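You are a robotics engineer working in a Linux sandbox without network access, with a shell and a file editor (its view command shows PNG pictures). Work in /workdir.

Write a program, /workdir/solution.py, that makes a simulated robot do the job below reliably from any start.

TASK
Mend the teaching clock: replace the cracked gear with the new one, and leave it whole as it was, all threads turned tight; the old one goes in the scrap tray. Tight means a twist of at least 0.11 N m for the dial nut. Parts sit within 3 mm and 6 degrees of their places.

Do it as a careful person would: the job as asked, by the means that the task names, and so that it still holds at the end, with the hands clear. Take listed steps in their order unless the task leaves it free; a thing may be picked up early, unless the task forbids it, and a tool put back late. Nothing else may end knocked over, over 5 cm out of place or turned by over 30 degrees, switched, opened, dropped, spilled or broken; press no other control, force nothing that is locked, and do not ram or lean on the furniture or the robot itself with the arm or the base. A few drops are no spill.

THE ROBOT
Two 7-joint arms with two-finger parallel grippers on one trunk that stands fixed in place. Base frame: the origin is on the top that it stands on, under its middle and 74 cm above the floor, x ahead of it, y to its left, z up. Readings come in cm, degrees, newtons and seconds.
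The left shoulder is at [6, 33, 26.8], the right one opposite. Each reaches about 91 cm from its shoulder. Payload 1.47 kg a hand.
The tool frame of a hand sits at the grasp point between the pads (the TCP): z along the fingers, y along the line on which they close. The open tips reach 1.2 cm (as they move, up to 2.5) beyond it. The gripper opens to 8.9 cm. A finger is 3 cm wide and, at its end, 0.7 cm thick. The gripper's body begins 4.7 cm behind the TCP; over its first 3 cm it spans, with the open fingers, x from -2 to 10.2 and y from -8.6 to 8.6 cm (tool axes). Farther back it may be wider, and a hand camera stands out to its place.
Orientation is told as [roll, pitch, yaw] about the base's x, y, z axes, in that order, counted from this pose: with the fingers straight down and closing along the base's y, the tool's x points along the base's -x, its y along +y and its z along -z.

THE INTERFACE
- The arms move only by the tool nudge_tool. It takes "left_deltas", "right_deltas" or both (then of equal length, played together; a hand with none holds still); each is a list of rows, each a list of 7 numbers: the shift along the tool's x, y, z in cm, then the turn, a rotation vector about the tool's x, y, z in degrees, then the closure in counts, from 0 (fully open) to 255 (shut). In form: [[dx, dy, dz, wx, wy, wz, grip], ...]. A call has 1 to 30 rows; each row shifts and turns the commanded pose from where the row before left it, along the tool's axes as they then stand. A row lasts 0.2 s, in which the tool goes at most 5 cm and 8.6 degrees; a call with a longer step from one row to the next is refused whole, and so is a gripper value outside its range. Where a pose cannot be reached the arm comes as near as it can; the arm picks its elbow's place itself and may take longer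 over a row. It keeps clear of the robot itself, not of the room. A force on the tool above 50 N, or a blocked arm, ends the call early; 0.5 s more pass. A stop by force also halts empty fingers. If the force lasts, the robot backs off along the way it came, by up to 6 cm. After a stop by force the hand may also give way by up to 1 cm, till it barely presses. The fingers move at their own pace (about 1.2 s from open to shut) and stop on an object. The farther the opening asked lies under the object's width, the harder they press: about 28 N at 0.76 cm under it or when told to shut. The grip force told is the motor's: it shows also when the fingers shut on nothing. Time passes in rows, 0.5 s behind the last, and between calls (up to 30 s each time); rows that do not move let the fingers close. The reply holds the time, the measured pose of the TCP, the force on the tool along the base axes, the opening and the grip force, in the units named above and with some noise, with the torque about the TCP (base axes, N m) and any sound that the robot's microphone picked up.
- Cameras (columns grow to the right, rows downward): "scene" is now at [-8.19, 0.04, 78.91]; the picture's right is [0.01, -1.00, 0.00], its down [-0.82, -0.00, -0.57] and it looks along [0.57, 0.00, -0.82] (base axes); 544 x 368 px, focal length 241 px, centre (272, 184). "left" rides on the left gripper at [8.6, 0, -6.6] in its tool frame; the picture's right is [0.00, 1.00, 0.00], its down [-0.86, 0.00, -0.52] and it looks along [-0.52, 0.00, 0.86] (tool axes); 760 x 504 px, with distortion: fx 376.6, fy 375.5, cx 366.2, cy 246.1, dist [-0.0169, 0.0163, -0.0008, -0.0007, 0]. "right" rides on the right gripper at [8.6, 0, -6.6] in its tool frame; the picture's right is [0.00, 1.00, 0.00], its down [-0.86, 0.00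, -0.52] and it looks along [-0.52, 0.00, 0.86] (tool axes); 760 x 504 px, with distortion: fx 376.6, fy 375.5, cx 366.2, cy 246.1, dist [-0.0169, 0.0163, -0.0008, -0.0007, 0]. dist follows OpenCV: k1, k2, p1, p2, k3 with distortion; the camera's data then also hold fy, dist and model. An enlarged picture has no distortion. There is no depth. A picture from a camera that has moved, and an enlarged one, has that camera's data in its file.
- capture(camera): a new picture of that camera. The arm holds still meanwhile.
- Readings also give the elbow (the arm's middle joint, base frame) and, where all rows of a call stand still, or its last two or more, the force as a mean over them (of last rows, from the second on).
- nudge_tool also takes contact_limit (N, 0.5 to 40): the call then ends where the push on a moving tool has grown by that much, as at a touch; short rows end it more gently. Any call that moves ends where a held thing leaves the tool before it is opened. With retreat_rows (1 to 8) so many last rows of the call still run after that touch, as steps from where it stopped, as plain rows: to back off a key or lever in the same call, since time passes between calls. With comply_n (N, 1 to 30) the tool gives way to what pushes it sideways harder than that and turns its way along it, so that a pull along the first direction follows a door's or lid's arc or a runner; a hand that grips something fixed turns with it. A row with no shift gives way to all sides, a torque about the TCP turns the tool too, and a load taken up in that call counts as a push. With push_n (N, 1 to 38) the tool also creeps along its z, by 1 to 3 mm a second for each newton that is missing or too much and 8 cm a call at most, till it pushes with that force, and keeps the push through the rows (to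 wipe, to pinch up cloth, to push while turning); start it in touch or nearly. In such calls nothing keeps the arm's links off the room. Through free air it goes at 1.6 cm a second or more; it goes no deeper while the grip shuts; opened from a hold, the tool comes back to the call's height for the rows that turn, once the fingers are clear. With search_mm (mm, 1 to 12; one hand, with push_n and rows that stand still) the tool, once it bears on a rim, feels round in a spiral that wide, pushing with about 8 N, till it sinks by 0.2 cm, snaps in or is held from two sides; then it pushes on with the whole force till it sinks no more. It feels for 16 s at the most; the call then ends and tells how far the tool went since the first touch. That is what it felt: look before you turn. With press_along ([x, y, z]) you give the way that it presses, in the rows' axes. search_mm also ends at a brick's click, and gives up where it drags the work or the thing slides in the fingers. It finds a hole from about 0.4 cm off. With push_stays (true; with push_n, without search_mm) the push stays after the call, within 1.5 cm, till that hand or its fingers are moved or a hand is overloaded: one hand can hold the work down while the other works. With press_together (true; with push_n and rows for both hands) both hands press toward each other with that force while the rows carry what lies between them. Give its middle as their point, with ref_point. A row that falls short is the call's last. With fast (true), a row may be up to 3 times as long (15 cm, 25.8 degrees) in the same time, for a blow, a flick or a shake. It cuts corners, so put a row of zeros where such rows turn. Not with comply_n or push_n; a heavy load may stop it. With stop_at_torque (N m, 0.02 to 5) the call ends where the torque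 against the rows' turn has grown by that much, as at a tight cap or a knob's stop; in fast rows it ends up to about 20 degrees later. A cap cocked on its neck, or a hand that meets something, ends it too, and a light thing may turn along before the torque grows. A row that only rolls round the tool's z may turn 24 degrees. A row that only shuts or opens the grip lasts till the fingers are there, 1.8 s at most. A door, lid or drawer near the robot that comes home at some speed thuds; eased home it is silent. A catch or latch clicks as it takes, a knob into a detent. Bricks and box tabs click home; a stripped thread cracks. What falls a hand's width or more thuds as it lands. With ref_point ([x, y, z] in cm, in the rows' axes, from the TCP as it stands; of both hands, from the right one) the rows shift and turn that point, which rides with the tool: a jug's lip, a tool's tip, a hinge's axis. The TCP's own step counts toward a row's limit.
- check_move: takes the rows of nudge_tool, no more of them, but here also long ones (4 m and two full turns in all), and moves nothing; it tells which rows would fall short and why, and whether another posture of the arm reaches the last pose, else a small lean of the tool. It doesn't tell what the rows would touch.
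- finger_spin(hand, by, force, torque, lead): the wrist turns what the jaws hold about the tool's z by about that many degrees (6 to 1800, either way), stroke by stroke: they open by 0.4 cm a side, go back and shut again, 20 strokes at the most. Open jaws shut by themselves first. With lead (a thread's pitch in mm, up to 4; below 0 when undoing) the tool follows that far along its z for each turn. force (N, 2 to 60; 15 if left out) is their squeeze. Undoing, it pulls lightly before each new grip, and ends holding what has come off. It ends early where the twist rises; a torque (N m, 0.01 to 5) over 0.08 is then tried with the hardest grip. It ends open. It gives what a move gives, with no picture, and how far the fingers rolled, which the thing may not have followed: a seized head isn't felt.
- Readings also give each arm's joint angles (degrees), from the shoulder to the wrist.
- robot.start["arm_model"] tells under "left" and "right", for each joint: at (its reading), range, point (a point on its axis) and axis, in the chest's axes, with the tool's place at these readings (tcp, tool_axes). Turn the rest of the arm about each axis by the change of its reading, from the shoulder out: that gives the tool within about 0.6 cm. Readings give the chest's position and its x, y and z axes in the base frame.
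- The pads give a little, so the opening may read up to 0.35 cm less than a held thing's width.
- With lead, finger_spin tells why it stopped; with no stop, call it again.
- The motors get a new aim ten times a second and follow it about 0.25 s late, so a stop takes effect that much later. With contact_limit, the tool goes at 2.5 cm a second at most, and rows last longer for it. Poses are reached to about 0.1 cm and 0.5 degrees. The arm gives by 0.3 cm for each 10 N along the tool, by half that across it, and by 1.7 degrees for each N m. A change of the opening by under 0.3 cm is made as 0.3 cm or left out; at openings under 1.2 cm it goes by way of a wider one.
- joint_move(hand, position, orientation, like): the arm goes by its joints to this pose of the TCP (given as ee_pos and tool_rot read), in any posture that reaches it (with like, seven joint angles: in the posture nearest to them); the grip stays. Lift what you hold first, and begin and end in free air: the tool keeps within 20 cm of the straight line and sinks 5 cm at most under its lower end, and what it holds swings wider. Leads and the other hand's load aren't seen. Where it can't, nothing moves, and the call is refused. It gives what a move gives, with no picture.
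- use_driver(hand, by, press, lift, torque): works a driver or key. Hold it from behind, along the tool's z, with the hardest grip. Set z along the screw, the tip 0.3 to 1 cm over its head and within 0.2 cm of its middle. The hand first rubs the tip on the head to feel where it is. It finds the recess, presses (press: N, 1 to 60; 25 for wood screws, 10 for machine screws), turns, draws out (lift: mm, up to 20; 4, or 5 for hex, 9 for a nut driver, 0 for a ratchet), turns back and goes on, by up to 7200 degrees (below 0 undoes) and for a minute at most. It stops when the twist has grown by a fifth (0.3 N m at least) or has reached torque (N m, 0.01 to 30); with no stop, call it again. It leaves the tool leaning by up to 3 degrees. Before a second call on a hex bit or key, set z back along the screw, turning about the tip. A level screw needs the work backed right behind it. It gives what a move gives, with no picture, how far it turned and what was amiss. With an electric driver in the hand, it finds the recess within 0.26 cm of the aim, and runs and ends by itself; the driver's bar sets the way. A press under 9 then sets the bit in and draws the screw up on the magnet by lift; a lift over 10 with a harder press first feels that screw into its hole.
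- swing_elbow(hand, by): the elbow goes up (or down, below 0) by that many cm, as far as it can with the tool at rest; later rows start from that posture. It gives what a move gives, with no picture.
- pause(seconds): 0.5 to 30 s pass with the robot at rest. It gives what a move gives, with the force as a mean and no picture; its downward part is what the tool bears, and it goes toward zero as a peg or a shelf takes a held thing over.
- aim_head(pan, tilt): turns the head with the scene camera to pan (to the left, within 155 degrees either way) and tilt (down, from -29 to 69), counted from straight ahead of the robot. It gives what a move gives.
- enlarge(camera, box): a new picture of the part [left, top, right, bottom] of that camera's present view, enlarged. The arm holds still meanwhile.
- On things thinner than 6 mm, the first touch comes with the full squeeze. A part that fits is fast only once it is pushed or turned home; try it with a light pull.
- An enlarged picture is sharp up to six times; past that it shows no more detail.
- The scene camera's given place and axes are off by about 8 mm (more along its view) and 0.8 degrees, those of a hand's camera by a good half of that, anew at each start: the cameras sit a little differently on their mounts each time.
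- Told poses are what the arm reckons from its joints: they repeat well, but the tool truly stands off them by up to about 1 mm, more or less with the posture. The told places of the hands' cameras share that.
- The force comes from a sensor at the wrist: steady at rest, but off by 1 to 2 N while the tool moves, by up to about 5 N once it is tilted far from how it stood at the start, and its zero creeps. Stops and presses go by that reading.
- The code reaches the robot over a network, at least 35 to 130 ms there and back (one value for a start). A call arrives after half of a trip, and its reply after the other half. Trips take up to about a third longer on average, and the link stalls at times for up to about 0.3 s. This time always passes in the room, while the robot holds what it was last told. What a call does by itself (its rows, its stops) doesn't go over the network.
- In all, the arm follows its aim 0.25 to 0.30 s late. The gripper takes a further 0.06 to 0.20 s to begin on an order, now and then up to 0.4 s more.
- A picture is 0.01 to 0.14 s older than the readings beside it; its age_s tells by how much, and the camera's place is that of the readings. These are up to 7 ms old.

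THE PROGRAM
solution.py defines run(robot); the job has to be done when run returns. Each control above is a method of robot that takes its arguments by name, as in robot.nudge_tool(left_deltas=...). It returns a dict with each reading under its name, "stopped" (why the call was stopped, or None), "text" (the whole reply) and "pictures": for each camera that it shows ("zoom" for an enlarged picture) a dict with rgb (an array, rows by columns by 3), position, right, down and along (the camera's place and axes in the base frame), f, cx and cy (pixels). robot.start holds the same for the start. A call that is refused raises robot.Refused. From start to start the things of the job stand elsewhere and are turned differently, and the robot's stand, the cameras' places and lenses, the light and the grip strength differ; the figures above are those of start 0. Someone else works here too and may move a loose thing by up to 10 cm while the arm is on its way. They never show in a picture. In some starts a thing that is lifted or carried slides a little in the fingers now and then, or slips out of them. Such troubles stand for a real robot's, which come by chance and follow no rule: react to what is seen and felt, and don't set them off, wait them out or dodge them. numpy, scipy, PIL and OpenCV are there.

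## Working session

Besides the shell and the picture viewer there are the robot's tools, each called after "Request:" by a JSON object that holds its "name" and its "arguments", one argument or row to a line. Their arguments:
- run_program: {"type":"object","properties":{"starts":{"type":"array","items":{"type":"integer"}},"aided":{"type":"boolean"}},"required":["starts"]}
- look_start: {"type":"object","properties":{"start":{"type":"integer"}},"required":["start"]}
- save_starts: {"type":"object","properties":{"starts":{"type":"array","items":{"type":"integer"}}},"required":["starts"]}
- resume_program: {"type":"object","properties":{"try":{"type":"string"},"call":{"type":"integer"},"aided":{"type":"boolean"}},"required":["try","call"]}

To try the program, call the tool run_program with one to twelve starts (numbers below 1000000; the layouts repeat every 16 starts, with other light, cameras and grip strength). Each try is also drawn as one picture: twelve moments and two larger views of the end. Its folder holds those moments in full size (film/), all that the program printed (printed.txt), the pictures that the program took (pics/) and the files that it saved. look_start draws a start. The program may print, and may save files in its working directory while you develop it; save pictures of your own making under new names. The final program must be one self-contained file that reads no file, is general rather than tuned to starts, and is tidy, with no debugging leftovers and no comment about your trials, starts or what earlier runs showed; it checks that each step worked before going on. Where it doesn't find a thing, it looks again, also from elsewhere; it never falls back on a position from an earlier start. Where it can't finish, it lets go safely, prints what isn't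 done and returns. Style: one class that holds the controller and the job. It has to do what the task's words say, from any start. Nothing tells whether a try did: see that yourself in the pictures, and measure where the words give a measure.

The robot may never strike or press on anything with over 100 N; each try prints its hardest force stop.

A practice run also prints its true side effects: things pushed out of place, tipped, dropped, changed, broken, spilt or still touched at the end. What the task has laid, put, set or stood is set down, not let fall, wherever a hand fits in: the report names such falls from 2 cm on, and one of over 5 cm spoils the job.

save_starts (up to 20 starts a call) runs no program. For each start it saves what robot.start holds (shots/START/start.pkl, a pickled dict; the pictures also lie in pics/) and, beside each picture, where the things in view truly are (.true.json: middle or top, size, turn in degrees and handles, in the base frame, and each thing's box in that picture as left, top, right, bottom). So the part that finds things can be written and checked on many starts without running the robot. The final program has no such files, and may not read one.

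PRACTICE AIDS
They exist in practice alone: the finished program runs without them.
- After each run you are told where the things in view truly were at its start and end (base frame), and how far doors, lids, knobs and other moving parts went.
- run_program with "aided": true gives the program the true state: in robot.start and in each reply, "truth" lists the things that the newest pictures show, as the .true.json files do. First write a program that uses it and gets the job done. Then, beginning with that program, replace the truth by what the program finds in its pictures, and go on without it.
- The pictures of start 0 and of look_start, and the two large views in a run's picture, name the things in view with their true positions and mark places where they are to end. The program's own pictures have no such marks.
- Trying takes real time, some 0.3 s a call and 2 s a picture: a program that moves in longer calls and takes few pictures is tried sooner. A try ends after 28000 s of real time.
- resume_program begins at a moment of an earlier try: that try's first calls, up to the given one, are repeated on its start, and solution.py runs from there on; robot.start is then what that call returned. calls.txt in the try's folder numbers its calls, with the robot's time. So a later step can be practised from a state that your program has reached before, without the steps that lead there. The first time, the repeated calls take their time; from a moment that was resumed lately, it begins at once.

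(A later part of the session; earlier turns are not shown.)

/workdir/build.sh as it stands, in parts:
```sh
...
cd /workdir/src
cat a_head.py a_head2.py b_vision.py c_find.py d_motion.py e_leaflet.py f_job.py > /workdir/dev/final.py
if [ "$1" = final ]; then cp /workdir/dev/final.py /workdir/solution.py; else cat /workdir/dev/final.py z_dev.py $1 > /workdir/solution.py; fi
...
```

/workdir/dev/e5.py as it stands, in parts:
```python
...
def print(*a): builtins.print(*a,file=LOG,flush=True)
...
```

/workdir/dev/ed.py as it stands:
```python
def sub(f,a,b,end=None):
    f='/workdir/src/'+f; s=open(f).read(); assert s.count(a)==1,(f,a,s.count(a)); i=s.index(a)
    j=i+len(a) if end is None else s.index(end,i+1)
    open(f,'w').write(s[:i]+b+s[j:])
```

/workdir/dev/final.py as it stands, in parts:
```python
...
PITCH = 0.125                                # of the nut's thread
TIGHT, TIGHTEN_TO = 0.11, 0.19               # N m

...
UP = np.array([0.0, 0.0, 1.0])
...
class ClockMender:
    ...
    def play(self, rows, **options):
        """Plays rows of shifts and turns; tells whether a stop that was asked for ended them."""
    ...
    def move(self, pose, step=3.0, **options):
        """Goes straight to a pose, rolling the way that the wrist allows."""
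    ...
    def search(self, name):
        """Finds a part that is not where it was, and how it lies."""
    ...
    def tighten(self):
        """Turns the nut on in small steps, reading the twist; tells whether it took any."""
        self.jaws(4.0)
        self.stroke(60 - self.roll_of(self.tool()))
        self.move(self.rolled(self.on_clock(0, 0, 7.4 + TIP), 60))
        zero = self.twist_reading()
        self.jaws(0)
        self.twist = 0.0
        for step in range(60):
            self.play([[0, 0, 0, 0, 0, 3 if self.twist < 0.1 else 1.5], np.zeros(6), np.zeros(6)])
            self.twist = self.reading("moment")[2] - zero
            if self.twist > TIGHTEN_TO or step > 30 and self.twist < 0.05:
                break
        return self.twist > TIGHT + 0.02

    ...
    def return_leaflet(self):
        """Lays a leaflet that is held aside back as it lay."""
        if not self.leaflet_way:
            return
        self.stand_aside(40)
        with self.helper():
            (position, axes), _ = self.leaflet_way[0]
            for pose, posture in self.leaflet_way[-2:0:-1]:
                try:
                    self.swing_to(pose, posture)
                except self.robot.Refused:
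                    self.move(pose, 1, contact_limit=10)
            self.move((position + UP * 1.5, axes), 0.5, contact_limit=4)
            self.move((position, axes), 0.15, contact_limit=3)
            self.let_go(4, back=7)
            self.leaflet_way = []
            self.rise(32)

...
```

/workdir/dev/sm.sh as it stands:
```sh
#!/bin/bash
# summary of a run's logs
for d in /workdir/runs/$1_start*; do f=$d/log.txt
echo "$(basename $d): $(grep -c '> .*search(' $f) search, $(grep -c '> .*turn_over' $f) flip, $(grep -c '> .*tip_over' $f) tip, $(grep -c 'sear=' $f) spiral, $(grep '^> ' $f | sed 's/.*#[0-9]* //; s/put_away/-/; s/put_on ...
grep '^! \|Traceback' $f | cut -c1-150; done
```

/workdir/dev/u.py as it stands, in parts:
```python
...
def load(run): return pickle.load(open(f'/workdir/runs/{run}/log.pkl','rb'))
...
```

View /workdir/runs/030_start57/film.png

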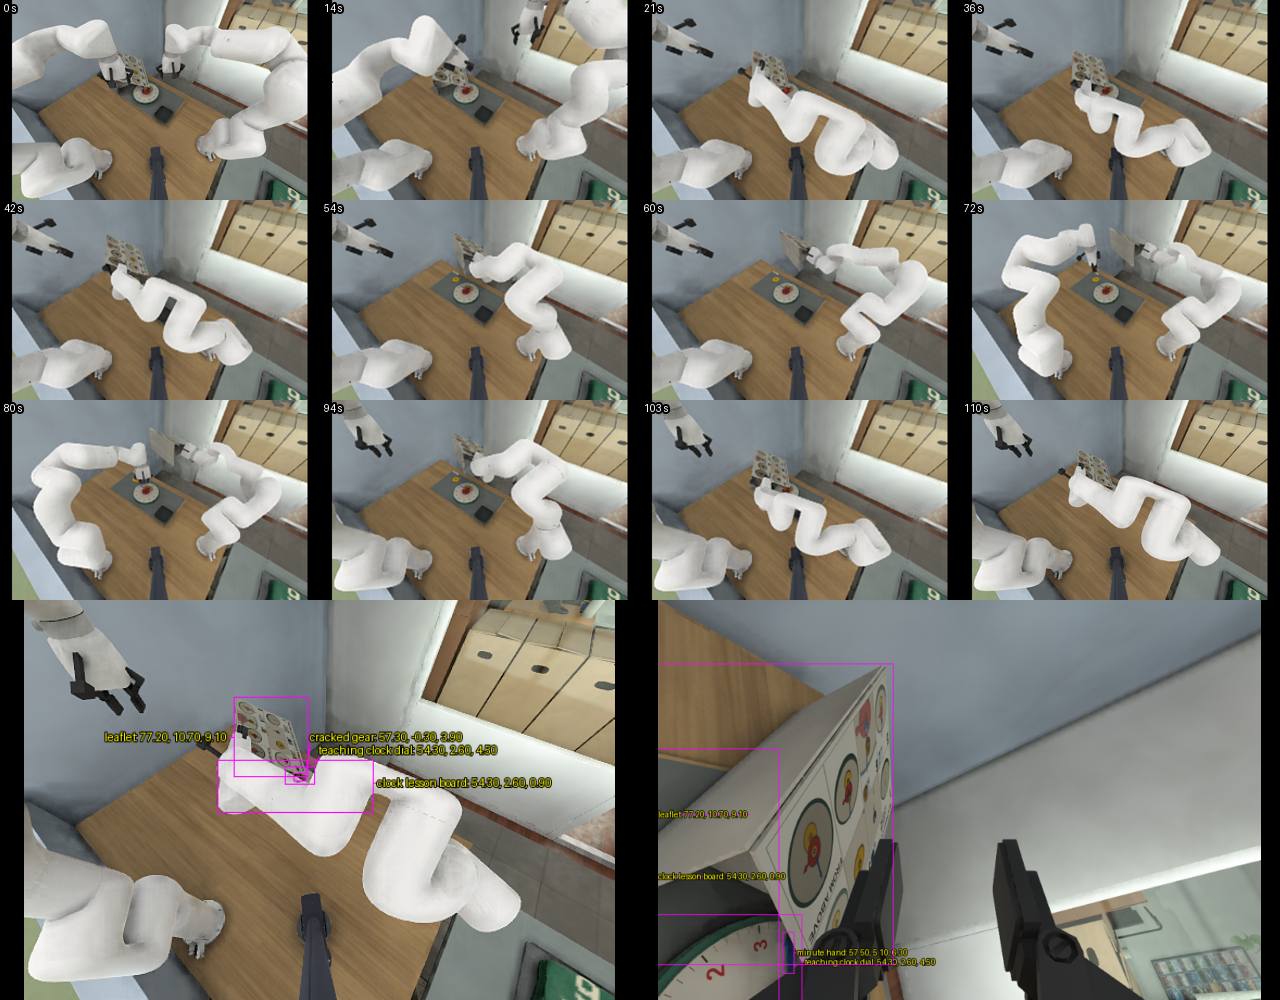

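```bash
cd /workdir; grep -ho "twist 0.[0-9]*" runs/01[5-9]_*/log.txt runs/02*/log.txt | sort | uniq -c | tr '\n' ' '; echo; awk '/> .*tighten/,/= tighten/' runs/029_start9/log.txt | cut -c1-130; grep -l "crack" runs/*/log.txt | head -0; grep -h "sound\|thud\|click" runs/0[12]*/log.txt | cut -c1-40 | head
```

```text
      1 twist 0.000       4 twist 0.010       1 twist 0.020       1 twist 0.030       1 twist 0.040      15 twist 0.200       1 twist 0.210       1 twist 0.220       1 twist 0.240       1 twist 0.270       5 twist 0.280       1 twist 0.290       3 twist 0.300       1 twist 0.310       1 twist 0.340       1 twist 0.350       1 twist 0.360       1 twist 0.450 
  > t=775 #520 tighten()
   . #521 t=775.8 n1  <0.02 0.03 10.05|179.9 0.0 -30.7> roll 47 F[-0.4, -0.3, 0.0] Mz 0.00 op 4.00 ql30,27,2,102,-2,50,48  
   . #522 t=776.6 n1  <0.03 -0.02 10.05|179.9 0.0 -17.5> roll 60 F[-0.2, -0.6, 0.0] Mz 0.02 op 4.00 ql32,27,0,102,-0,50,60  
   . #523 t=777.4 n1  <0.02 0.02 10.03|179.9 0.0 -17.6> roll 60 F[-0.3, -0.2, 0.2] Mz 0.01 op 4.00 ql32,27,0,102,-0,50,60  
   . #524 t=778.4 n2  <0.02 0.02 10.03|179.9 0.0 -17.6> roll 60 F[-0.5, -0.4, 0.0] Mz 0.01 op 4.00 ql32,27,0,102,-0,50,60  
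   . #525 t=779.6 n1  <0.03 0.02 10.02|180.0 0.0 -17.5> roll 60 F[-0.6, -0.1, 0.4] Mz 0.03 op 2.76 ql32,27,0,102,-0,50,60  
   . #526 t=780.8 n3  <0.03 0.02 10.02|180.0 0.0 -20.6> roll 57 F[-0.3, -0.2, 0.2] Mz 0.11 op 2.76 ql31,27,1,102,-0,50,57  
   . #527 t=782.0 n3  <0.03 0.02 10.02|180.0 0.0 -21.9> roll 56 F[-0.5, -0.2, 0.4] Mz 0.15 op 2.76 ql31,27,1,102,-1,50,56  
   . #528 t=783.2 n3  <0.03 0.02 10.02|180.0 0.0 -23.5> roll 54 F[-0.5, -0.3, 0.4] Mz 0.15 op 2.76 ql31,27,1,102,-1,50,55  
   . #529 t=784.4 n3  <0.03 0.02 10.02|180.0 0.0 -25.0> roll 53 F[-0.4, -0.5, 0.4] Mz 0.16 op 2.76 ql31,27,2,102,-1,50,53  
   . #530 t=785.6 n3  <0.02 0.02 10.02|180.0 0.0 -26.3> roll 51 F[-0.6, -0.5, 0.4] Mz 0.15 op 2.76 ql31,27,2,102,-1,51,52  
   . #531 t=786.8 n3  <0.02 0.02 10.02|180.0 0.0 -28.2> roll 49 F[-0.6, -0.6, 0.2] Mz 0.07 op 2.76 ql30,27,2,102,-1,51,50  
   . #532 t=788.0 n3  <0.02 0.02 10.02|180.0 0.0 -30.9> roll 47 F[-0.6, -0.5, 0.4] Mz 0.19 op 2.76 ql30,27,3,102,-2,51,48  
   . #533 t=789.2 n3  <0.02 0.02 10.02|180.0 0.0 -32.3> roll 45 F[-0.5, -0.5, 0.3] Mz 0.19 op 2.76 ql30,27,3,102,-2,51,46  
   . #534 t=790.4 n3  <0.02 0.02 10.02|180.0 0.0 -34.1> roll 44 F[-0.2, -0.2, 0.2] Mz 0.19 op 2.76 ql29,27,3,102,-2,51,45  
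   . #535 t=791.6 n3  <0.02 0.02 10.02|180.0 0.0 -35.3> roll 42 F[-0.4, -0.2, 0.3] Mz 0.20 op 2.76 ql29,27,3,102,-2,51,44  
   . #536 t=792.8 n3  <0.02 0.02 10.02|180.0 0.0 -36.6> roll 41 F[-0.5, -0.1, 0.5] Mz 0.35 op 2.76 ql29,27,4,102,-2,51,42  
  = tighten True twist 0.340
```

```bash
cd /workdir; grep -l "twist 0.450\|twist 0.360" runs/*/log.txt; f=$(grep -l "twist 0.450" runs/*/log.txt | head -1); awk '/> .*tighten/,/= tighten/' $f | cut -c1-150 | tail -22; grep -h "sound" runs/*/log.txt | head -3; python - <<'E'
import pickle,glob,re
import collections
c=collections.Counter()
for f in glob.glob('/workdir/runs/0[12]*/log.txt'):
    for l in open(f):
        m=re.search(r' q[lr][-\d,]+ (.*)$',l)
        if m and m[1].strip(): c[re.sub(r'[\d.]+','N',m[1].strip())[:100]]+=1
for k,v in c.most_common(30): print(v,k)
E
```

```text
runs/019_start49/log.txt
runs/021_start72/log.txt
  > t=513 #335 tighten()
   . #336 t=514.5 n1  <0.03 -0.02 9.98|-179.9 0.0 -18.4> roll 41 F[-1.2, -0.4, 0.2] Mz 0.01 op 3.99 qr13,18,20,117,-8,46,-35  
   . #337 t=515.3 n1  <0.03 -0.03 10.00|180.0 -0.1 1.4> roll 60 F[-0.6, -0.4, 0.1] Mz 0.00 op 3.99 qr10,19,23,117,-10,46,-53  
   . #338 t=516.3 n1  <-0.01 -0.02 9.96|-179.9 -0.1 0.7> roll 60 F[-0.6, -0.6, 0.1] Mz 0.01 op 3.99 qr10,19,23,117,-10,46,-53  
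   . #339 t=517.3 n2  <-0.01 -0.02 9.97|-179.9 -0.1 0.7> roll 60 F[-0.6, -0.6, 0.1] Mz 0.01 op 3.99 qr10,19,23,117,-10,46,-53  
   . #340 t=518.8 n1  <-0.01 0.00 9.97|-179.9 -0.1 0.7> roll 60 F[-1.4, -0.6, 0.4] Mz 0.02 op 2.67 qr10,19,23,117,-10,46,-53  
   . #341 t=520.0 n3  <-0.01 0.00 9.97|-179.9 -0.1 -1.9> roll 57 F[-0.8, -0.6, 0.2] Mz 0.10 op 2.67 qr11,19,22,117,-10,46,-50  
   . #342 t=521.2 n3  <-0.01 0.00 9.97|-179.9 0.0 -5.1> roll 54 F[-1.1, -0.4, 0.1] Mz 0.14 op 2.67 qr11,19,22,117,-9,46,-47  
   . #343 t=522.5 n3  <-0.01 0.00 9.97|-179.9 0.0 -6.4> roll 53 F[-0.6, -0.3, 0.4] Mz 0.13 op 2.67 qr12,19,22,117,-9,46,-46  
   . #344 t=523.7 n3  <-0.01 0.00 9.97|-179.9 0.0 -8.0> roll 51 F[-0.9, -0.7, -0.1] Mz 0.13 op 2.67 qr12,19,21,117,-9,46,-44  
   . #345 t=525.0 n3  <-0.01 0.00 9.97|-179.9 0.0 -9.4> roll 50 F[-1.0, -0.4, 0.0] Mz 0.17 op 2.67 qr12,19,21,117,-9,46,-43  
   . #346 t=526.2 n3  <-0.01 0.00 9.96|-179.9 0.0 -10.8> roll 48 F[-0.8, -0.3, 0.2] Mz 0.18 op 2.67 qr12,19,21,117,-9,46,-42  
   . #347 t=527.4 n3  <-0.01 -0.01 9.96|-179.9 0.0 -12.3> roll 47 F[-0.8, -0.5, 0.0] Mz 0.18 op 2.67 qr12,18,21,117,-9,46,-40  
   . #348 t=528.7 n3  <-0.01 -0.01 9.96|-179.9 0.0 -13.7> roll 45 F[-1.3, -0.5, 0.3] Mz 0.20 op 2.67 qr12,18,21,117,-9,46,-39  
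   . #349 t=529.9 n3  <-0.01 -0.01 9.96|-179.9 0.0 -15.3> roll 44 F[-0.9, -0.7, 0.3] Mz 0.19 op 2.67 qr13,18,20,117,-9,46,-38  
   . #350 t=531.1 n3  <-0.01 -0.01 9.96|-179.9 0.0 -16.7> roll 42 F[-1.0, -0.7, 0.3] Mz 0.20 op 2.67 qr13,18,20,117,-9,46,-36  
   . #351 t=532.4 n3  <-0.01 -0.01 9.96|-179.9 0.0 -18.3> roll 41 F[-0.9, -0.7, 0.2] Mz 0.20 op 2.67 qr13,18,20,117,-8,46,-35  
   . #352 t=533.6 n3  <-0.00 -0.01 9.96|-179.9 -0.0 -19.3> roll 40 F[-0.6, -1.0, 0.4] Mz 0.46 op 2.67 qr13,18,20,117,-8,46,-34  
  = tighten True twist 0.450
499 STOP the force on the tool changed by as mu
55 STOP the torque grew by the amount asked; t
33 STOP it sank and bears again, or is held fr
14 STOP the held thing left the tool; the comm
2 STOP the arm was blocked (hand on something
2 STOP the arm was blocked (upper arm on some
2 STOP the force on the tool passed its limit
```

```bash
cd /workdir; grep "passed its limit\|was blocked" runs/0[12]*/log.txt | cut -c1-210; cd src;  PYTHONPATH=../dev python - <<'E'
from ed import sub
sub('a_head.py','TIGHT, TIGHTEN_TO = 0.11, 0.19               # N m','TIGHT, TIGHTEN_TO = 0.11, 0.175              # N m')
sub('d_motion.py','''        for step in range(60):
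            self.play([[0, 0, 0, 0, 0, 3 if self.twist < 0.1 else 1.5], np.zeros(6), np.zeros(6)])''','''        for step in range(60):
            self.play([[0, 0, 0, 0, 0, 3 if self.twist < 0.08 else 1], np.zeros(6), np.zeros(6)])''')
sub('e_leaflet.py','''            self.move((position + UP * 1.5, axes), 0.5, contact_limit=4)
            self.move((position, axes), 0.15, contact_limit=3)
''','''            self.move((position + UP * 2, axes), 0.5, contact_limit=6)
            self.move((position, axes), 0.15, contact_limit=6)
''')
E
cd ..; ./build.sh; awk 'length>120' dev/final.py | cut -c1-60 | wc -l; python -m pyflakes dev/final.py 2>&1 | head
```

```text
runs/010_start0/log.txt:grip minute hand t 218.4 [38.48, -28.91, 3.27] [0.1, -0.1, 130.8] F [-0.8, -0.8, 2.9] M [0.03, -0.07, -0.01] op 0.0 22.5 stop stopped in row 1 (right hand): the force on the tool passed 
runs/014_start31/log.txt:  . #137 t=205.1 n3  <18.70 -6.69 9.63|-179.8 -0.1 -45.0> roll 18 F[0.2, 0.2, 0.5] Mz -0.01 op 2.89 ql17,55,-5,56,4,69,16 STOP the arm was blocked (upper arm on some 
runs/014_start31/log.txt: ! approach Trouble('the arm was stopped: stopped in row 3 (left hand): the arm was blocked (upper arm on something outside); the commanded pose is now the measured one')
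runs/014_start31/log.txt:! put_on Trouble('the arm was stopped: stopped in row 3 (left hand): the arm was blocked (upper arm on something outside); the commanded pose is now the measured one')
runs/014_start31/log.txt: . #140 t=208.9 n6  <18.61 -6.82 20.70|-179.9 -0.7 -45.1> roll 18 F[0.0, 0.0, 0.5] Mz -0.01 op 4.48 ql16,54,-5,39,4,86,17 STOP the arm was blocked (upper arm on some 
runs/017_start40/log.txt:   . #93 t=154.3 n11 cont=3 <16.41 1.17 3.58|180.0 -4.5 -87.9> roll -18 F[-0.1, 0.3, 1.6] Mz 0.01 op 2.18 ql42,26,-22,121,21,32,-34 STOP the force on the tool passed its limit 
runs/017_start45/log.txt:   . #94 t=145.2 n1  <-19.18 -9.68 3.38|-179.7 1.6 89.4> roll 96 F[-0.2, -0.3, 0.1] Mz -0.02 op 3.49 qr-45,-1,46,156,-2,24,-94 STOP the force on the tool passed its limit 
runs/017_start45/log.txt:  ! lower Blocked('the arm was stopped: stopped in row 1 (right hand): the force on the tool passed its limit at 50 N (the readings are from after the stop); the commanded pose is now t
runs/017_start45/log.txt: ! park Blocked('the arm was stopped: stopped in row 1 (right hand): the force on the tool passed its limit at 50 N (the readings are from after the stop); the commanded pose is now the
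runs/017_start45/log.txt:! put_away Blocked('the arm was stopped: stopped in row 1 (right hand): the force on the tool passed its limit at 50 N (the readings are from after the stop); the commanded pose is now 
runs/019_start53/log.txt:  . #170 t=244.8 n1  <-2.58 -1.84 9.13|178.2 -0.6 102.9> roll 99 F[0.3, -0.2, 4.6] Mz 0.00 op 8.36 qr-37,27,51,118,-28,46,-80 STOP the arm was blocked (hand on something 
runs/019_start53/log.txt: ! close_on Blocked('the arm was stopped: stopped in row 1 (right hand): the arm was blocked (hand on something outside); the commanded pose is now the measured one')
runs/019_start53/log.txt:! put_away Blocked('the arm was stopped: stopped in row 1 (right hand): the arm was blocked (hand on something outside); the commanded pose is now the measured one')
runs/023_start10/log.txt:. #94 t=157.0 n15 cont=3 <22.06 0.19 4.84|-179.7 -64.6 10.2> roll 0 F[-0.1, -0.3, 0.3] Mz 0.03 op 2.67 qr18,54,-14,115,-3,-53,13 STOP the arm was blocked (hand on something 
runs/023_start10/log.txt:<run_path>.Blocked: the arm was stopped: stopped in row 7 (right hand): the arm was blocked (hand on something outside); the commanded pose is now the measured one
1702 /workdir/dev/final.py
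13
python3.13: No module named pyflakes
```

Request:
{"name": "run_program", "arguments": {
  "starts": [80,81,82,83,84,85,86,87,88,89,90,91],
  "aided": true
}}

```text
start 80: the program ran to its end; ended at 495 s after 316 calls; force stops 0; side effects: none; picture: runs/031_start80/film.png
truly, at the start (base frame, cm): teaching clock dial middle [46.6, -6.0, 4.5], turned 41.0 degrees; new gear middle [65.2, 0.8, 1.9], turned 41.0 degrees; hour hand middle [47.7, -5.1, 4.9], turned 41.0 degrees; minute hand middle [43.9, -2.9, 6.3], turned 131.0 degrees; dial nut middle [46.6, -6.0, 7.8], turned 41.0 degrees; cracked gear middle [49.3, -9.2, 3.9], turned 41.0 degrees; scrap tray top [23.2, -15.6, 1.2], turned 41.0 degrees; leaflet middle [21.6, 22.1, 13.3], turned 51.0 degrees; clock lesson board middle [46.6, -6.0, 0.9], turned 41.0 degrees
truly, at the end (base frame, cm): teaching clock dial middle [46.6, -6.0, 4.5], turned 41.0 degrees; new gear middle [49.4, -9.2, 3.9], turned -3.0 degrees; hour hand middle [47.7, -5.0, 4.9], turned 41.0 degrees; minute hand middle [44.0, -2.9, 6.3], turned 130.0 degrees; dial nut middle [46.6, -6.0, 7.8], turned 4.0 degrees; cracked gear middle [23.1, -15.7, 2.3], turned 40.0 degrees; scrap tray top [23.2, -15.6, 1.2], turned 41.0 degrees; clock lesson board middle [46.6, -6.0, 0.9], turned 41.0 degrees; scrap tray middle [23.2, -15.6, 1.9], turned 41.0 degrees; leaflet middle [21.6, 22.1, 13.3], turned 51.0 degrees
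The clock is mended; the nut took 0.18 N m.

start 81: the program ran to its end; ended at 498 s after 342 calls; force stops 0; side effects: none; picture: runs/031_start81/film.png
truly, at the start (base frame, cm): teaching clock dial middle [49.4, -5.8, 4.5], turned 91.0 degrees; new gear middle [56.0, 12.8, 1.9], turned 91.0 degrees; hour hand middle [49.3, -4.3, 4.9], turned 91.0 degrees; minute hand middle [45.3, -5.9, 6.3], turned -179.0 degrees; dial nut middle [49.4, -5.8, 7.8], turned 91.0 degrees; cracked gear middle [53.6, -5.7, 3.9], turned 91.0 degrees; scrap tray top [41.8, -29.9, 1.2], turned 91.0 degrees; leaflet middle [20.8, 0.8, 13.3], turned 91.0 degrees; scrap tray middle [41.8, -29.9, 1.9], turned 91.0 degrees; clock lesson board middle [49.4, -5.8, 0.9], turned 91.0 degrees
truly, at the end (base frame, cm): teaching clock dial middle [49.4, -5.8, 4.5], turned 91.0 degrees; new gear middle [53.6, -5.7, 3.9], turned 91.0 degrees; hour hand middle [49.3, -4.3, 4.9], turned 91.0 degrees; minute hand middle [45.3, -5.8, 6.3], turned 180.0 degrees; dial nut middle [49.4, -5.8, 7.8], turned -97.0 degrees; cracked gear middle [41.8, -29.9, 2.3], turned 92.0 degrees; scrap tray top [41.8, -29.9, 1.2], turned 91.0 degrees; clock lesson board middle [49.4, -5.8, 0.9], turned 91.0 degrees; leaflet middle [20.8, 0.8, 13.3], turned 91.0 degrees; scrap tray middle [41.8, -29.9, 1.9], turned 91.0 degrees
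The clock is mended; the nut took 0.19 N m.

start 82: the program ran to its end; ended at 418 s after 282 calls; force stops 0; side effects: none; picture: runs/031_start82/film.png
truly, at the start (base frame, cm): teaching clock dial middle [51.1, -21.6, 4.5], turned -1.0 degrees; new gear middle [69.5, -28.9, 1.9], turned -1.0 degrees; hour hand middle [52.6, -21.6, 4.9], turned -1.0 degrees; minute hand middle [51.2, -17.5, 6.3], turned 89.0 degrees; dial nut middle [51.1, -21.6, 7.8], turned -1.0 degrees; cracked gear middle [51.1, -25.8, 3.9], turned -1.0 degrees; scrap tray top [27.2, -13.2, 1.2], turned -1.0 degrees; leaflet middle [34.2, 11.8, 13.3], turned -8.0 degrees; clock lesson board middle [51.1, -21.6, 0.9], turned -1.0 degrees; scrap tray middle [27.2, -13.2, 1.9], turned -1.0 degrees
truly, at the end (base frame, cm): teaching clock dial middle [51.0, -21.6, 4.5], turned -1.0 degrees; new gear middle [51.0, -25.8, 3.9], turned -1.0 degrees; hour hand middle [52.5, -21.6, 4.9], turned -1.0 degrees; minute hand middle [51.2, -17.6, 6.3], turned 87.0 degrees; dial nut middle [51.0, -21.6, 7.8], turned -137.0 degrees; cracked gear middle [27.4, -13.0, 2.3], turned 1.0 degrees; scrap tray top [27.2, -13.2, 1.2], turned -1.0 degrees; clock lesson board middle [51.1, -21.6, 0.9], turned -1.0 degrees; scrap tray middle [27.2, -13.2, 1.9], turned -1.0 degrees; leaflet middle [34.2, 11.8, 13.3], turned -8.0 degrees
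The clock is mended; the nut took 0.18 N m.

start 83: the program ran to its end; ended at 498 s after 335 calls; force stops 0; side effects: none; picture: runs/031_start83/film.png
truly, at the start (base frame, cm): teaching clock dial middle [40.2, 2.2, 4.5], turned 137.0 degrees; new gear middle [31.4, 20.0, 1.9], turned 137.0 degrees; hour hand middle [39.1, 3.2, 4.9], turned 137.0 degrees; minute hand middle [37.4, -0.8, 6.3], turned -133.0 degrees; dial nut middle [40.2, 2.2, 7.8], turned 137.0 degrees; cracked gear middle [43.1, 5.3, 3.9], turned 137.0 degrees; scrap tray top [52.3, -20.0, 1.2], turned 137.0 degrees; scrap tray middle [52.3, -20.0, 1.9], turned 137.0 degrees; clock lesson board middle [40.2, 2.2, 0.9], turned 137.0 degrees
truly, at the end (base frame, cm): teaching clock dial middle [40.2, 2.3, 4.5], turned 137.0 degrees; new gear middle [43.0, 5.3, 3.9], turned 137.0 degrees; hour hand middle [39.1, 3.3, 4.9], turned 137.0 degrees; minute hand middle [37.4, -0.7, 6.3], turned -133.0 degrees; dial nut middle [40.2, 2.3, 7.8], turned 131.0 degrees; cracked gear middle [52.2, -19.9, 2.3], turned 138.0 degrees; scrap tray top [52.3, -20.0, 1.2], turned 137.0 degrees; clock lesson board middle [40.2, 2.2, 0.9], turned 137.0 degrees; scrap tray middle [52.3, -20.0, 1.9], turned 137.0 degrees
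The clock is mended; the nut took 0.19 N m.

start 84: the program ran to its end; ended at 465 s after 323 calls; force stops 0; side effects: none; picture: runs/031_start84/film.png
truly, at the start (base frame, cm): teaching clock dial middle [51.9, -20.4, 4.5], turned 4.0 degrees; new gear middle [70.8, -26.1, 1.9], turned 4.0 degrees; hour hand middle [53.3, -20.3, 4.9], turned 4.0 degrees; minute hand middle [51.6, -16.3, 6.3], turned 94.0 degrees; dial nut middle [51.9, -20.4, 7.8], turned 4.0 degrees; cracked gear middle [52.2, -24.6, 3.9], turned 4.0 degrees; scrap tray top [27.4, -14.0, 1.2], turned 4.0 degrees; leaflet middle [37.6, 9.8, 13.3], turned -3.0 degrees; clock lesson board middle [51.9, -20.4, 0.9], turned 4.0 degrees; scrap tray middle [27.4, -14.0, 1.9], turned 4.0 degrees
truly, at the end (base frame, cm): teaching clock dial middle [51.9, -20.4, 4.5], turned 4.0 degrees; new gear middle [52.2, -24.6, 3.9], turned 5.0 degrees; hour hand middle [53.3, -20.2, 4.9], turned 4.0 degrees; minute hand middle [51.7, -16.3, 6.3], turned 92.0 degrees; dial nut middle [51.9, -20.4, 7.8], turned -137.0 degrees; cracked gear middle [27.5, -13.9, 2.3], turned 5.0 degrees; scrap tray top [27.4, -14.0, 1.2], turned 4.0 degrees; clock lesson board middle [51.9, -20.4, 0.9], turned 4.0 degrees; scrap tray middle [27.4, -14.0, 1.9], turned 4.0 degrees; leaflet middle [37.6, 9.8, 13.3], turned -3.0 degrees
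The clock is mended; the nut took 0.19 N m.

start 85: the program ran to its end; ended at 489 s after 328 calls; force stops 0; side effects: none; picture: runs/031_start85/film.png
truly, at the start (base frame, cm): teaching clock dial middle [58.8, -21.2, 4.5], turned 6.0 degrees; new gear middle [78.0, -26.1, 1.9], turned 6.0 degrees; hour hand middle [60.3, -21.1, 4.9], turned 6.0 degrees; minute hand middle [58.4, -17.2, 6.3], turned 96.0 degrees; dial nut middle [58.8, -21.2, 7.8], turned 6.0 degrees; cracked gear middle [59.3, -25.4, 3.9], turned 6.0 degrees; scrap tray top [34.1, -16.0, 1.2], turned 6.0 degrees; leaflet middle [37.8, 13.3, 13.3], turned -11.0 degrees; scrap tray middle [34.1, -16.0, 1.9], turned 6.0 degrees; clock lesson board middle [58.8, -21.2, 0.9], turned 6.0 degrees
truly, at the end (base frame, cm): teaching clock dial middle [58.8, -21.2, 4.5], turned 6.0 degrees; new gear middle [59.3, -25.3, 3.9], turned 8.0 degrees; hour hand middle [60.2, -21.0, 4.9], turned 6.0 degrees; minute hand middle [58.4, -17.2, 6.3], turned 96.0 degrees; dial nut middle [58.8, -21.2, 7.8], turned -101.0 degrees; cracked gear middle [33.7, -15.8, 2.3], turned 8.0 degrees; scrap tray top [34.1, -16.0, 1.2], turned 6.0 degrees; clock lesson board middle [58.8, -21.2, 0.9], turned 6.0 degrees; scrap tray middle [34.1, -16.0, 1.9], turned 6.0 degrees; leaflet middle [37.8, 13.3, 13.3], turned -11.0 degrees
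The clock is mended; the nut took 0.19 N m.

start 86: the program ran to its end; ended at 428 s after 282 calls; force stops 0; side effects: none; picture: runs/031_start86/film.png
truly, at the start (base frame, cm): teaching clock dial middle [42.2, -10.2, 4.5], turned 44.0 degrees; new gear middle [60.4, -2.3, 1.9], turned 44.0 degrees; hour hand middle [43.3, -9.2, 4.9], turned 44.0 degrees; minute hand middle [39.4, -7.3, 6.3], turned 134.0 degrees; dial nut middle [42.2, -10.2, 7.8], turned 44.0 degrees; cracked gear middle [45.2, -13.2, 3.9], turned 44.0 degrees; scrap tray top [19.5, -21.2, 1.2], turned 44.0 degrees; leaflet middle [22.7, 19.6, 13.3], turned 62.0 degrees; clock lesson board middle [42.2, -10.2, 0.9], turned 44.0 degrees
truly, at the end (base frame, cm): teaching clock dial middle [42.2, -10.2, 4.5], turned 44.0 degrees; new gear middle [45.2, -13.2, 3.9], turned 44.0 degrees; hour hand middle [43.3, -9.3, 4.9], turned 45.0 degrees; minute hand middle [39.5, -7.3, 6.3], turned 132.0 degrees; dial nut middle [42.2, -10.2, 7.8], turned -71.0 degrees; cracked gear middle [20.0, -20.7, 2.3], turned 44.0 degrees; scrap tray top [19.5, -21.3, 1.2], turned 44.0 degrees; clock lesson board middle [42.3, -10.2, 0.9], turned 44.0 degrees; scrap tray middle [19.5, -21.3, 1.9], turned 44.0 degrees; leaflet middle [22.7, 19.6, 13.3], turned 62.0 degrees
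The clock is mended; the nut took 0.19 N m.

start 87: the program ran to its end; ended at 453 s after 311 calls; force stops 0; side effects: none; picture: runs/031_start87/film.png
truly, at the start (base frame, cm): teaching clock dial middle [49.1, -20.0, 4.5], turned 7.0 degrees; new gear middle [68.3, -24.9, 1.9], turned 7.0 degrees; hour hand middle [50.6, -19.9, 4.9], turned 7.0 degrees; minute hand middle [48.7, -16.0, 6.3], turned 97.0 degrees; dial nut middle [49.1, -20.0, 7.8], turned 7.0 degrees; cracked gear middle [49.6, -24.2, 3.9], turned 7.0 degrees; scrap tray top [24.4, -14.8, 1.2], turned 7.0 degrees; leaflet middle [35.2, 15.7, 13.3], turned -11.0 degrees; clock lesson board middle [49.1, -20.0, 0.9], turned 7.0 degrees; scrap tray middle [24.4, -14.8, 1.9], turned 7.0 degrees
truly, at the end (base frame, cm): teaching clock dial middle [49.2, -20.1, 4.5], turned 7.0 degrees; new gear middle [49.6, -24.2, 3.9], turned 3.0 degrees; hour hand middle [50.6, -19.9, 4.9], turned 7.0 degrees; minute hand middle [48.8, -16.0, 6.3], turned 95.0 degrees; dial nut middle [49.2, -20.1, 7.8], turned -79.0 degrees; cracked gear middle [24.5, -15.2, 2.3], turned 10.0 degrees; scrap tray top [24.4, -14.8, 1.2], turned 7.0 degrees; clock lesson board middle [49.2, -20.0, 0.9], turned 7.0 degrees; scrap tray middle [24.4, -14.8, 1.9], turned 7.0 degrees; leaflet middle [35.2, 15.7, 13.3], turned -11.0 degrees
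The clock is mended; the nut took 0.18 N m.

start 88: the program ran to its end; ended at 423 s after 292 calls; force stops 0; side effects: none; picture: runs/031_start88/film.png
truly, at the start (base frame, cm): teaching clock dial middle [44.9, 2.2, 4.5], turned 49.0 degrees; new gear middle [62.2, 11.7, 1.9], turned 49.0 degrees; hour hand middle [45.8, 3.3, 4.9], turned 49.0 degrees; minute hand middle [41.8, 4.8, 6.3], turned 139.0 degrees; dial nut middle [44.9, 2.2, 7.8], turned 49.0 degrees; cracked gear middle [48.1, -0.6, 3.9], turned 49.0 degrees; scrap tray top [23.2, -10.9, 1.2], turned 49.0 degrees; leaflet middle [28.5, 30.5, 13.3], turned 46.0 degrees; clock lesson board middle [44.9, 2.2, 0.9], turned 49.0 degrees
truly, at the end (base frame, cm): teaching clock dial middle [44.7, 2.3, 4.5], turned 50.0 degrees; new gear middle [47.9, -0.4, 3.9], turned 49.0 degrees; hour hand middle [45.6, 3.4, 4.9], turned 50.0 degrees; minute hand middle [41.6, 4.9, 6.3], turned 140.0 degrees; dial nut middle [44.7, 2.3, 7.8], turned 45.0 degrees; cracked gear middle [22.9, -11.0, 2.3], turned 49.0 degrees; scrap tray top [23.1, -10.8, 1.2], turned 49.0 degrees; clock lesson board middle [44.8, 2.2, 0.9], turned 49.0 degrees; scrap tray middle [23.1, -10.8, 1.9], turned 49.0 degrees; leaflet middle [28.5, 30.5, 13.3], turned 46.0 degrees
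The clock is mended; the nut took 0.18 N m.

start 89: the program ran to its end; ended at 555 s after 331 calls; force stops 0; side effects: none; picture: runs/031_start89/film.png
truly, at the start (base frame, cm): teaching clock dial middle [54.3, 2.6, 4.5], turned 46.0 degrees; hour hand middle [55.8, 2.5, 4.9], turned -6.0 degrees; minute hand middle [57.5, 5.1, 6.3], turned 38.0 degrees; dial nut middle [54.3, 2.6, 7.8], turned 46.0 degrees; cracked gear middle [57.3, -0.3, 3.9], turned 46.0 degrees; scrap tray top [31.8, -9.0, 1.2], turned 46.0 degrees; scrap tray middle [31.8, -9.0, 1.9], turned 46.0 degrees; clock lesson board middle [54.3, 2.6, 0.9], turned 46.0 degrees; leaflet middle [76.4, 14.5, 10.1], turned -174.0 degrees
truly, at the end (base frame, cm): teaching clock dial middle [54.3, 2.6, 4.5], turned 46.0 degrees; new gear middle [57.3, -0.4, 3.9], turned 47.0 degrees; hour hand middle [55.3, 3.6, 4.9], turned 46.0 degrees; minute hand middle [51.5, 5.5, 6.3], turned 135.0 degrees; dial nut middle [54.3, 2.6, 7.8], turned 5.0 degrees; cracked gear middle [31.9, -8.9, 2.3], turned 46.0 degrees; scrap tray top [31.9, -9.0, 1.2], turned 46.0 degrees; leaflet middle [76.3, 6.4, 9.1], turned 179.0 degrees; clock lesson board middle [54.3, 2.6, 0.9], turned 46.0 degrees; scrap tray middle [31.9, -9.0, 1.9], turned 46.0 degrees
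The clock is mended; the nut took 0.18 N m.

start 90: the program ran to its end; ended at 426 s after 292 calls; force stops 0; side effects: none; picture: runs/031_start90/film.png
truly, at the start (base frame, cm): teaching clock dial middle [50.2, -23.8, 4.5], turned -3.0 degrees; new gear middle [68.3, -31.9, 1.9], turned -3.0 degrees; hour hand middle [51.6, -23.9, 4.9], turned -3.0 degrees; minute hand middle [50.4, -19.8, 6.3], turned 87.0 degrees; dial nut middle [50.2, -23.8, 7.8], turned -3.0 degrees; cracked gear middle [50.0, -28.0, 3.9], turned -3.0 degrees; scrap tray top [26.7, -14.4, 1.2], turned -3.0 degrees; leaflet middle [26.5, 12.6, 13.3], turned 1.0 degrees; clock lesson board middle [50.2, -23.8, 0.9], turned -3.0 degrees; scrap tray middle [26.7, -14.4, 1.9], turned -3.0 degrees
truly, at the end (base frame, cm): teaching clock dial middle [50.1, -23.8, 4.5], turned -3.0 degrees; new gear middle [49.9, -27.9, 3.9], turned 1.0 degrees; hour hand middle [51.6, -23.8, 4.9], turned -4.0 degrees; minute hand middle [50.5, -19.7, 6.3], turned 84.0 degrees; dial nut middle [50.1, -23.8, 7.8], turned -114.0 degrees; cracked gear middle [26.7, -14.3, 2.3], turned -3.0 degrees; scrap tray top [26.7, -14.4, 1.2], turned -3.0 degrees; clock lesson board middle [50.2, -23.8, 0.9], turned -3.0 degrees; scrap tray middle [26.7, -14.4, 1.9], turned -3.0 degrees
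The clock is mended; the nut took 0.19 N m.

start 91: the program ran to its end; ended at 668 s after 410 calls; force stops 0; side effects: none; picture: runs/031_start91/film.png
truly, at the start (base frame, cm): teaching clock dial middle [46.0, -5.5, 4.5], turned 40.0 degrees; scrap tray top [22.4, -14.8, 1.2], turned 40.0 degrees; leaflet middle [43.8, -10.8, 10.0], turned 45.0 degrees; clock lesson board middle [45.9, -5.5, 0.9], turned 40.0 degrees; scrap tray middle [22.4, -14.8, 1.9], turned 40.0 degrees
truly, at the end (base frame, cm): teaching clock dial middle [46.0, -5.5, 4.5], turned 40.0 degrees; new gear middle [48.7, -8.8, 3.9], turned 41.0 degrees; hour hand middle [47.1, -4.6, 4.9], turned 40.0 degrees; minute hand middle [43.4, -2.4, 6.3], turned 129.0 degrees; dial nut middle [46.0, -5.5, 7.8], turned 27.0 degrees; cracked gear middle [22.2, -14.5, 2.3], turned 41.0 degrees; scrap tray top [22.4, -14.8, 1.2], turned 40.0 degrees; leaflet middle [43.3, -10.5, 10.1], turned 48.0 degrees; scrap tray middle [22.4, -14.8, 1.9], turned 40.0 degrees; clock lesson board middle [45.9, -5.5, 0.9], turned 40.0 degrees
The clock is mended; the nut took 0.18 N m.
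```

```bash
cd /workdir; dev/sm.sh 031; awk '/grip_leaflet/,/survey/' runs/031_start89/log.txt | cut -c1-180; awk '/withdraw/,0' runs/031_start89/log.txt | cut -c1-180; cd dev; python - <<'E'
from n0 import *
for run in ('031_start89','031_start91','029_start9','030_start57'):
    L=load(run); last=None
    for i,l in enumerate(L):
        for t in l['truth'] or []:
            if t['name']=='leaflet' and t!=last:
                print(run,i,l['call'],t['centre'],t['yaw'],t['tilt'],t['foot_top_z']); last=t
E
```

```text
031_start80: 1 search, 0 flip, 0 tip, 1 spiral, -nut -minute -hour -cracked +new note_loss +new +hour +minute +nut withdraw  twist 0.180  wall 1778
! put_on Slipped('a part slipped out of the fingers')
031_start81: 0 search, 0 flip, 0 tip, 1 spiral, -nut -minute -hour -cracked +new +hour +minute +nut withdraw  twist 0.010 twist 0.190  wall 2065
031_start82: 0 search, 0 flip, 0 tip, 0 spiral, -nut -minute -hour -cracked +new +hour +minute +nut withdraw  twist 0.180  wall 1705
031_start83: 0 search, 0 flip, 0 tip, 1 spiral, -nut -minute -hour -cracked +new +hour +minute +nut withdraw  twist 0.000 twist 0.190  wall 2084
031_start84: 0 search, 0 flip, 0 tip, 0 spiral, -nut -minute -hour -cracked +new +hour +minute +nut withdraw  twist 0.020 twist 0.190  wall 1864
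031_start85: 0 search, 0 flip, 0 tip, 0 spiral, -nut -minute -hour -cracked +new +hour +minute +nut withdraw  twist 0.010 twist 0.190  wall 2004
031_start86: 0 search, 0 flip, 0 tip, 1 spiral, -nut -minute -hour -cracked +new +hour +minute +nut withdraw  twist 0.190  wall 1620
031_start87: 1 search, 0 flip, 0 tip, 0 spiral, -nut -minute -hour -cracked note_loss -cracked note_loss -cracked +new +hour +minute +nut withdraw  twist 0.180  wall 1727
! put_away Slipped('a part slipped out of the fingers')
! put_away Slipped('the cracked gear has fallen back on its pin')
031_start88: 0 search, 0 flip, 0 tip, 1 spiral, -nut -minute -hour -cracked +new +hour +minute +nut withdraw  twist 0.180  wall 1593
031_start89: 0 search, 0 flip, 0 tip, 2 spiral, -nut -minute -hour -cracked +new +hour +minute +nut withdraw  twist 0.180  wall 2212
031_start90: 0 search, 0 flip, 0 tip, 0 spiral, -nut -minute -hour -cracked +new +hour +minute +nut withdraw  twist 0.190  wall 1700
031_start91: 0 search, 0 flip, 0 tip, 0 spiral, -nut -minute -hour -cracked +new +hour +minute +nut withdraw  twist 0.010 twist 0.020 twist 0.180  wall 2975
 > t=16 #13 grip_leaflet(<24.14 -8.76 12.11|-149.6 2.5 -39.0>)
  . #14 t=21.4 n0  <7.63 11.58 32.14|95.9 -30.0 43.7> roll -37 F[-0.6, 1.6, 1.5] Mz -0.20 op 8.88 qr121,49,-79,107,-66,27,63  
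  . #15 t=23.0 n1  <7.62 11.58 32.13|95.9 -30.0 43.7> roll -37 F[-0.5, 1.5, 1.5] Mz -0.19 op 4.03 qr121,49,-79,107,-66,27,63  
  . #16 t=30.1 n16 cont=6 <7.65 11.46 16.18|95.9 -30.0 43.7> roll -37 F[-0.8, 1.6, 1.3] Mz -0.22 op 4.03 qr112,60,-63,105,-76,32,87  
  . #17 t=34.3 n18 cont=5 <12.57 6.84 15.54|96.0 -30.0 43.6> roll -33 F[-0.4, 1.5, 1.0] Mz -0.19 op 4.03 qr101,65,-62,95,-78,27,87  
  . #18 t=36.7 n1  <12.56 6.82 15.59|96.1 -30.1 43.5> roll -33 F[-0.4, 1.4, 1.1] Mz -0.20 op 0.27 qr100,65,-62,95,-78,27,87  
 = grip_leaflet True
 > t=37 #18 carry_leaflet(<12.56 6.82 28.59|96.1 -30.1 43.5>)
  . #19 t=42.5 n13 cont=10 <12.50 6.81 28.62|96.0 -29.7 43.7> roll -33 F[-0.6, 1.6, -1.8] Mz -0.21 op 0.32 qr104,49,-66,97,-77,28,71  
 = holding_place(<24.14 -8.76 12.11|-149.6 2.5 -39.0>) <-7.28 -38.58 28.59|96.1 -30.1 63.5>
 > t=42 #19 carry_leaflet(<-7.28 -38.58 28.59|96.1 -30.1 63.5>)
  . #20 t=48.4 n13 cont=10 <7.62 -4.46 28.53|95.8 -30.2 48.5> roll -19 F[-0.8, 1.7, -1.3] Mz -0.22 op 0.32 qr103,47,-76,107,-121,16,111  
  . #21 t=54.0 n13 cont=10 <2.62 -15.90 28.65|96.3 -29.7 53.5> roll -2 F[-1.0, 2.1, -0.7] Mz -0.28 op 0.32 qr89,29,-68,116,-161,28,131  
  . #22 t=61.1 n13 cont=10 <-2.29 -27.24 28.66|96.0 -30.1 58.6> roll 13 F[-1.3, 1.6, -0.9] Mz -0.25 op 0.32 qr-59,47,79,116,-175,33,70  
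  . #23 t=67.1 n13 cont=10 <-7.32 -38.62 28.63|96.1 -29.8 63.6> roll 28 F[-1.2, 2.0, -0.8] Mz -0.31 op 0.32 qr-66,74,85,98,-175,9,41  
 > t=67 #23 choose_arm()
> t=67 #23 survey()
> t=523 #317 withdraw()
 . #318 t=525.0 n1  <0.00 -0.08 12.78|-179.7 0.1 -29.9> roll 48 F[0.1, -0.3, 0.2] Mz -0.01 op 4.56 ql37,25,-6,100,3,55,46  
 . #319 t=526.0 n2  <0.01 -0.01 15.56|-179.9 -0.1 -30.0> roll 48 F[0.2, -0.2, -0.1] Mz 0.00 op 4.56 ql37,23,-6,99,3,58,46  
 . #320 t=527.5 n4  <-1.47 6.92 28.06|180.0 -0.1 -30.0> roll 48 F[0.1, -0.2, 0.4] Mz 0.00 op 4.56 ql38,4,-6,103,0,72,48  
 > t=528 #320 return_leaflet()
  . #321 t=528.9 n4  <-1.54 6.90 41.88|-179.9 0.0 -30.0> roll 48 F[0.3, -0.5, 0.0] Mz 0.00 op 4.56 ql37,8,-5,76,1,96,48  
  . #322 t=531.1 n8  <23.71 29.31 46.02|180.0 0.0 -30.0> roll 7 F[0.4, -0.2, 0.1] Mz 0.01 op 4.56 ql15,-1,-24,79,-0,102,7  
  . #323 t=532.6 n0  <-3.00 -26.55 28.67|96.1 -30.1 58.1> roll 13 F[-1.7, 0.9, -1.2] Mz -0.15 op 0.32 qr-59,46,79,116,-175,33,71  
  . #324 t=536.7 n0  <1.99 -15.15 28.65|96.5 -29.6 52.8> roll -2 F[-1.8, 1.9, -2.0] Mz -0.07 op 0.32 qr84,24,-62,116,-159,30,124  
  . #325 t=538.3 n0  <7.13 -3.80 28.57|96.0 -30.2 47.9> roll -19 F[-1.2, 1.3, -2.1] Mz -0.17 op 0.32 qr101,42,-72,108,-120,20,106  
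  . #326 t=540.2 n0  <12.15 7.47 28.63|96.0 -29.9 43.2> roll -33 F[-0.9, 1.1, -1.6] Mz -0.07 op 0.32 qr102,48,-64,97,-79,29,72  
  . #327 t=545.0 n23 cont=6 <12.19 7.34 19.75|92.1 -29.8 44.7> roll -39 F[-1.1, 0.3, 0.7] Mz -0.22 op 0.27 qr101,61,-62,96,-81,31,86 STOP the force on the tool changed by as mu 
  . #328 t=549.2 n28 cont=6 <12.21 7.29 17.59|89.9 -29.7 45.6> roll -43 F[-0.6, 0.1, 1.6] Mz -0.47 op 0.32 qr101,64,-61,95,-81,33,89 STOP the force on the tool changed by as mu 
  . #329 t=551.5 n1  <12.26 7.47 17.38|91.4 -30.1 45.4> roll -40 F[-0.7, 0.5, 1.3] Mz -0.18 op 3.97 qr101,64,-61,95,-82,32,89  
  . #330 t=553.1 n5  <7.18 12.39 17.57|91.4 -30.1 45.4> roll -44 F[-1.0, 1.0, 0.6] Mz -0.12 op 3.99 qr112,59,-61,105,-80,37,89  
  . #331 t=554.7 n5  <7.28 12.32 32.09|91.6 -30.1 45.5> roll -44 F[-0.8, 1.0, 1.1] Mz -0.11 op 3.99 qr118,42,-70,106,-81,37,72  
wall 2212
031_start89 0 0 [76.4, 14.5, 10.1] -174.0 91 [-0.6, 20.8]
031_start89 5 25 [94.2, -26.5, 22.1] -157.0 90 [10.5, 33.8]
031_start89 6 27 [94.2, -26.6, 22.2] -157.0 90 [10.5, 33.8]
031_start89 10 90 [94.2, -26.6, 22.1] -157.0 90 [10.5, 33.8]
031_start89 12 98 [94.2, -26.6, 22.1] -157.0 90 [10.4, 33.8]
031_start89 26 163 [94.2, -26.7, 22.1] -157.0 90 [10.4, 33.8]
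031_start89 27 167 [94.2, -26.6, 22.1] -157.0 90 [10.4, 33.8]
031_start89 28 175 [94.2, -26.7, 22.1] -157.0 90 [10.4, 33.8]
031_start89 50 252 [94.2, -26.7, 22.1] -157.0 90 [10.3, 33.8]
031_start89 56 317 [94.2, -26.7, 22.1] -158.0 90 [10.3, 33.8]
031_start91 0 0 [43.8, -10.8, 10.0] 45.0 91 [-0.5, 20.6]
031_start91 8 31 [43.7, -10.7, 39.7] 46.0 92 [29.1, 50.3]
031_start91 10 37 [74.3, -44.6, 22.8] 16.0 92 [12.2, 33.4]
031_start91 15 100 [74.3, -44.5, 22.7] 16.0 92 [12.2, 33.3]
031_start91 30 170 [74.2, -44.5, 22.7] 16.0 92 [12.2, 33.2]
031_start91 48 243 [74.2, -44.4, 22.7] 16.0 92 [12.2, 33.2]
031_start91 56 395 [74.1, -44.3, 22.6] 17.0 92 [12.2, 33.0]
029_start9 2 7 [76.4, 14.5, 10.1] -174.0 91 [-0.6, 20.8]
029_start9 5 23 [79.8, -44.5, 22.9] 176.0 92 [12.0, 33.8]
029_start9 6 25 [79.8, -44.5, 22.9] 176.0 92 [11.9, 33.8]
029_start9 7 27 [79.8, -44.5, 22.8] 176.0 92 [11.9, 33.8]
029_start9 9 31 [79.8, -44.5, 22.9] 176.0 92 [11.9, 33.8]
029_start9 10 86 [79.7, -44.6, 22.8] 176.0 92 [11.9, 33.8]
029_start9 19 128 [79.7, -44.6, 22.7] 176.0 92 [11.8, 33.7]
029_start9 28 173 [79.7, -44.6, 22.7] 176.0 92 [11.7, 33.7]
029_start9 30 176 [79.7, -44.6, 22.7] 176.0 92 [11.8, 33.7]
029_start9 32 182 [79.7, -44.6, 22.7] 176.0 92 [11.7, 33.7]
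029_start9 42 232 [79.7, -44.7, 22.7] 176.0 92 [11.7, 33.7]
029_start9 43 236 [79.7, -44.7, 22.6] 176.0 92 [11.6, 33.6]
029_start9 50 278 [79.6, -44.7, 22.6] 175.0 92 [11.6, 33.6]
029_start9 58 320 [79.6, -44.7, 22.6] 175.0 92 [11.5, 33.6]
029_start9 64 346 [79.6, -44.7, 22.5] 175.0 92 [11.4, 33.5]
029_start9 71 373 [79.6, -44.7, 22.4] 175.0 92 [11.4, 33.4]
029_start9 72 377 [79.6, -44.7, 22.3] 175.0 92 [11.3, 33.4]
029_start9 87 440 [79.5, -44.8, 22.3] 175.0 92 [11.3, 33.4]
029_start9 89 444 [79.6, -44.8, 22.3] 175.0 92 [11.3, 33.4]
029_start9 91 449 [79.5, -44.8, 22.3] 175.0 92 [11.2, 33.4]
030_start57 2 7 [76.4, 14.5, 10.1] -174.0 91 [-0.6, 20.8]
030_start57 5 25 [93.8, -27.0, 22.2] -158.0 91 [10.2, 34.2]
```

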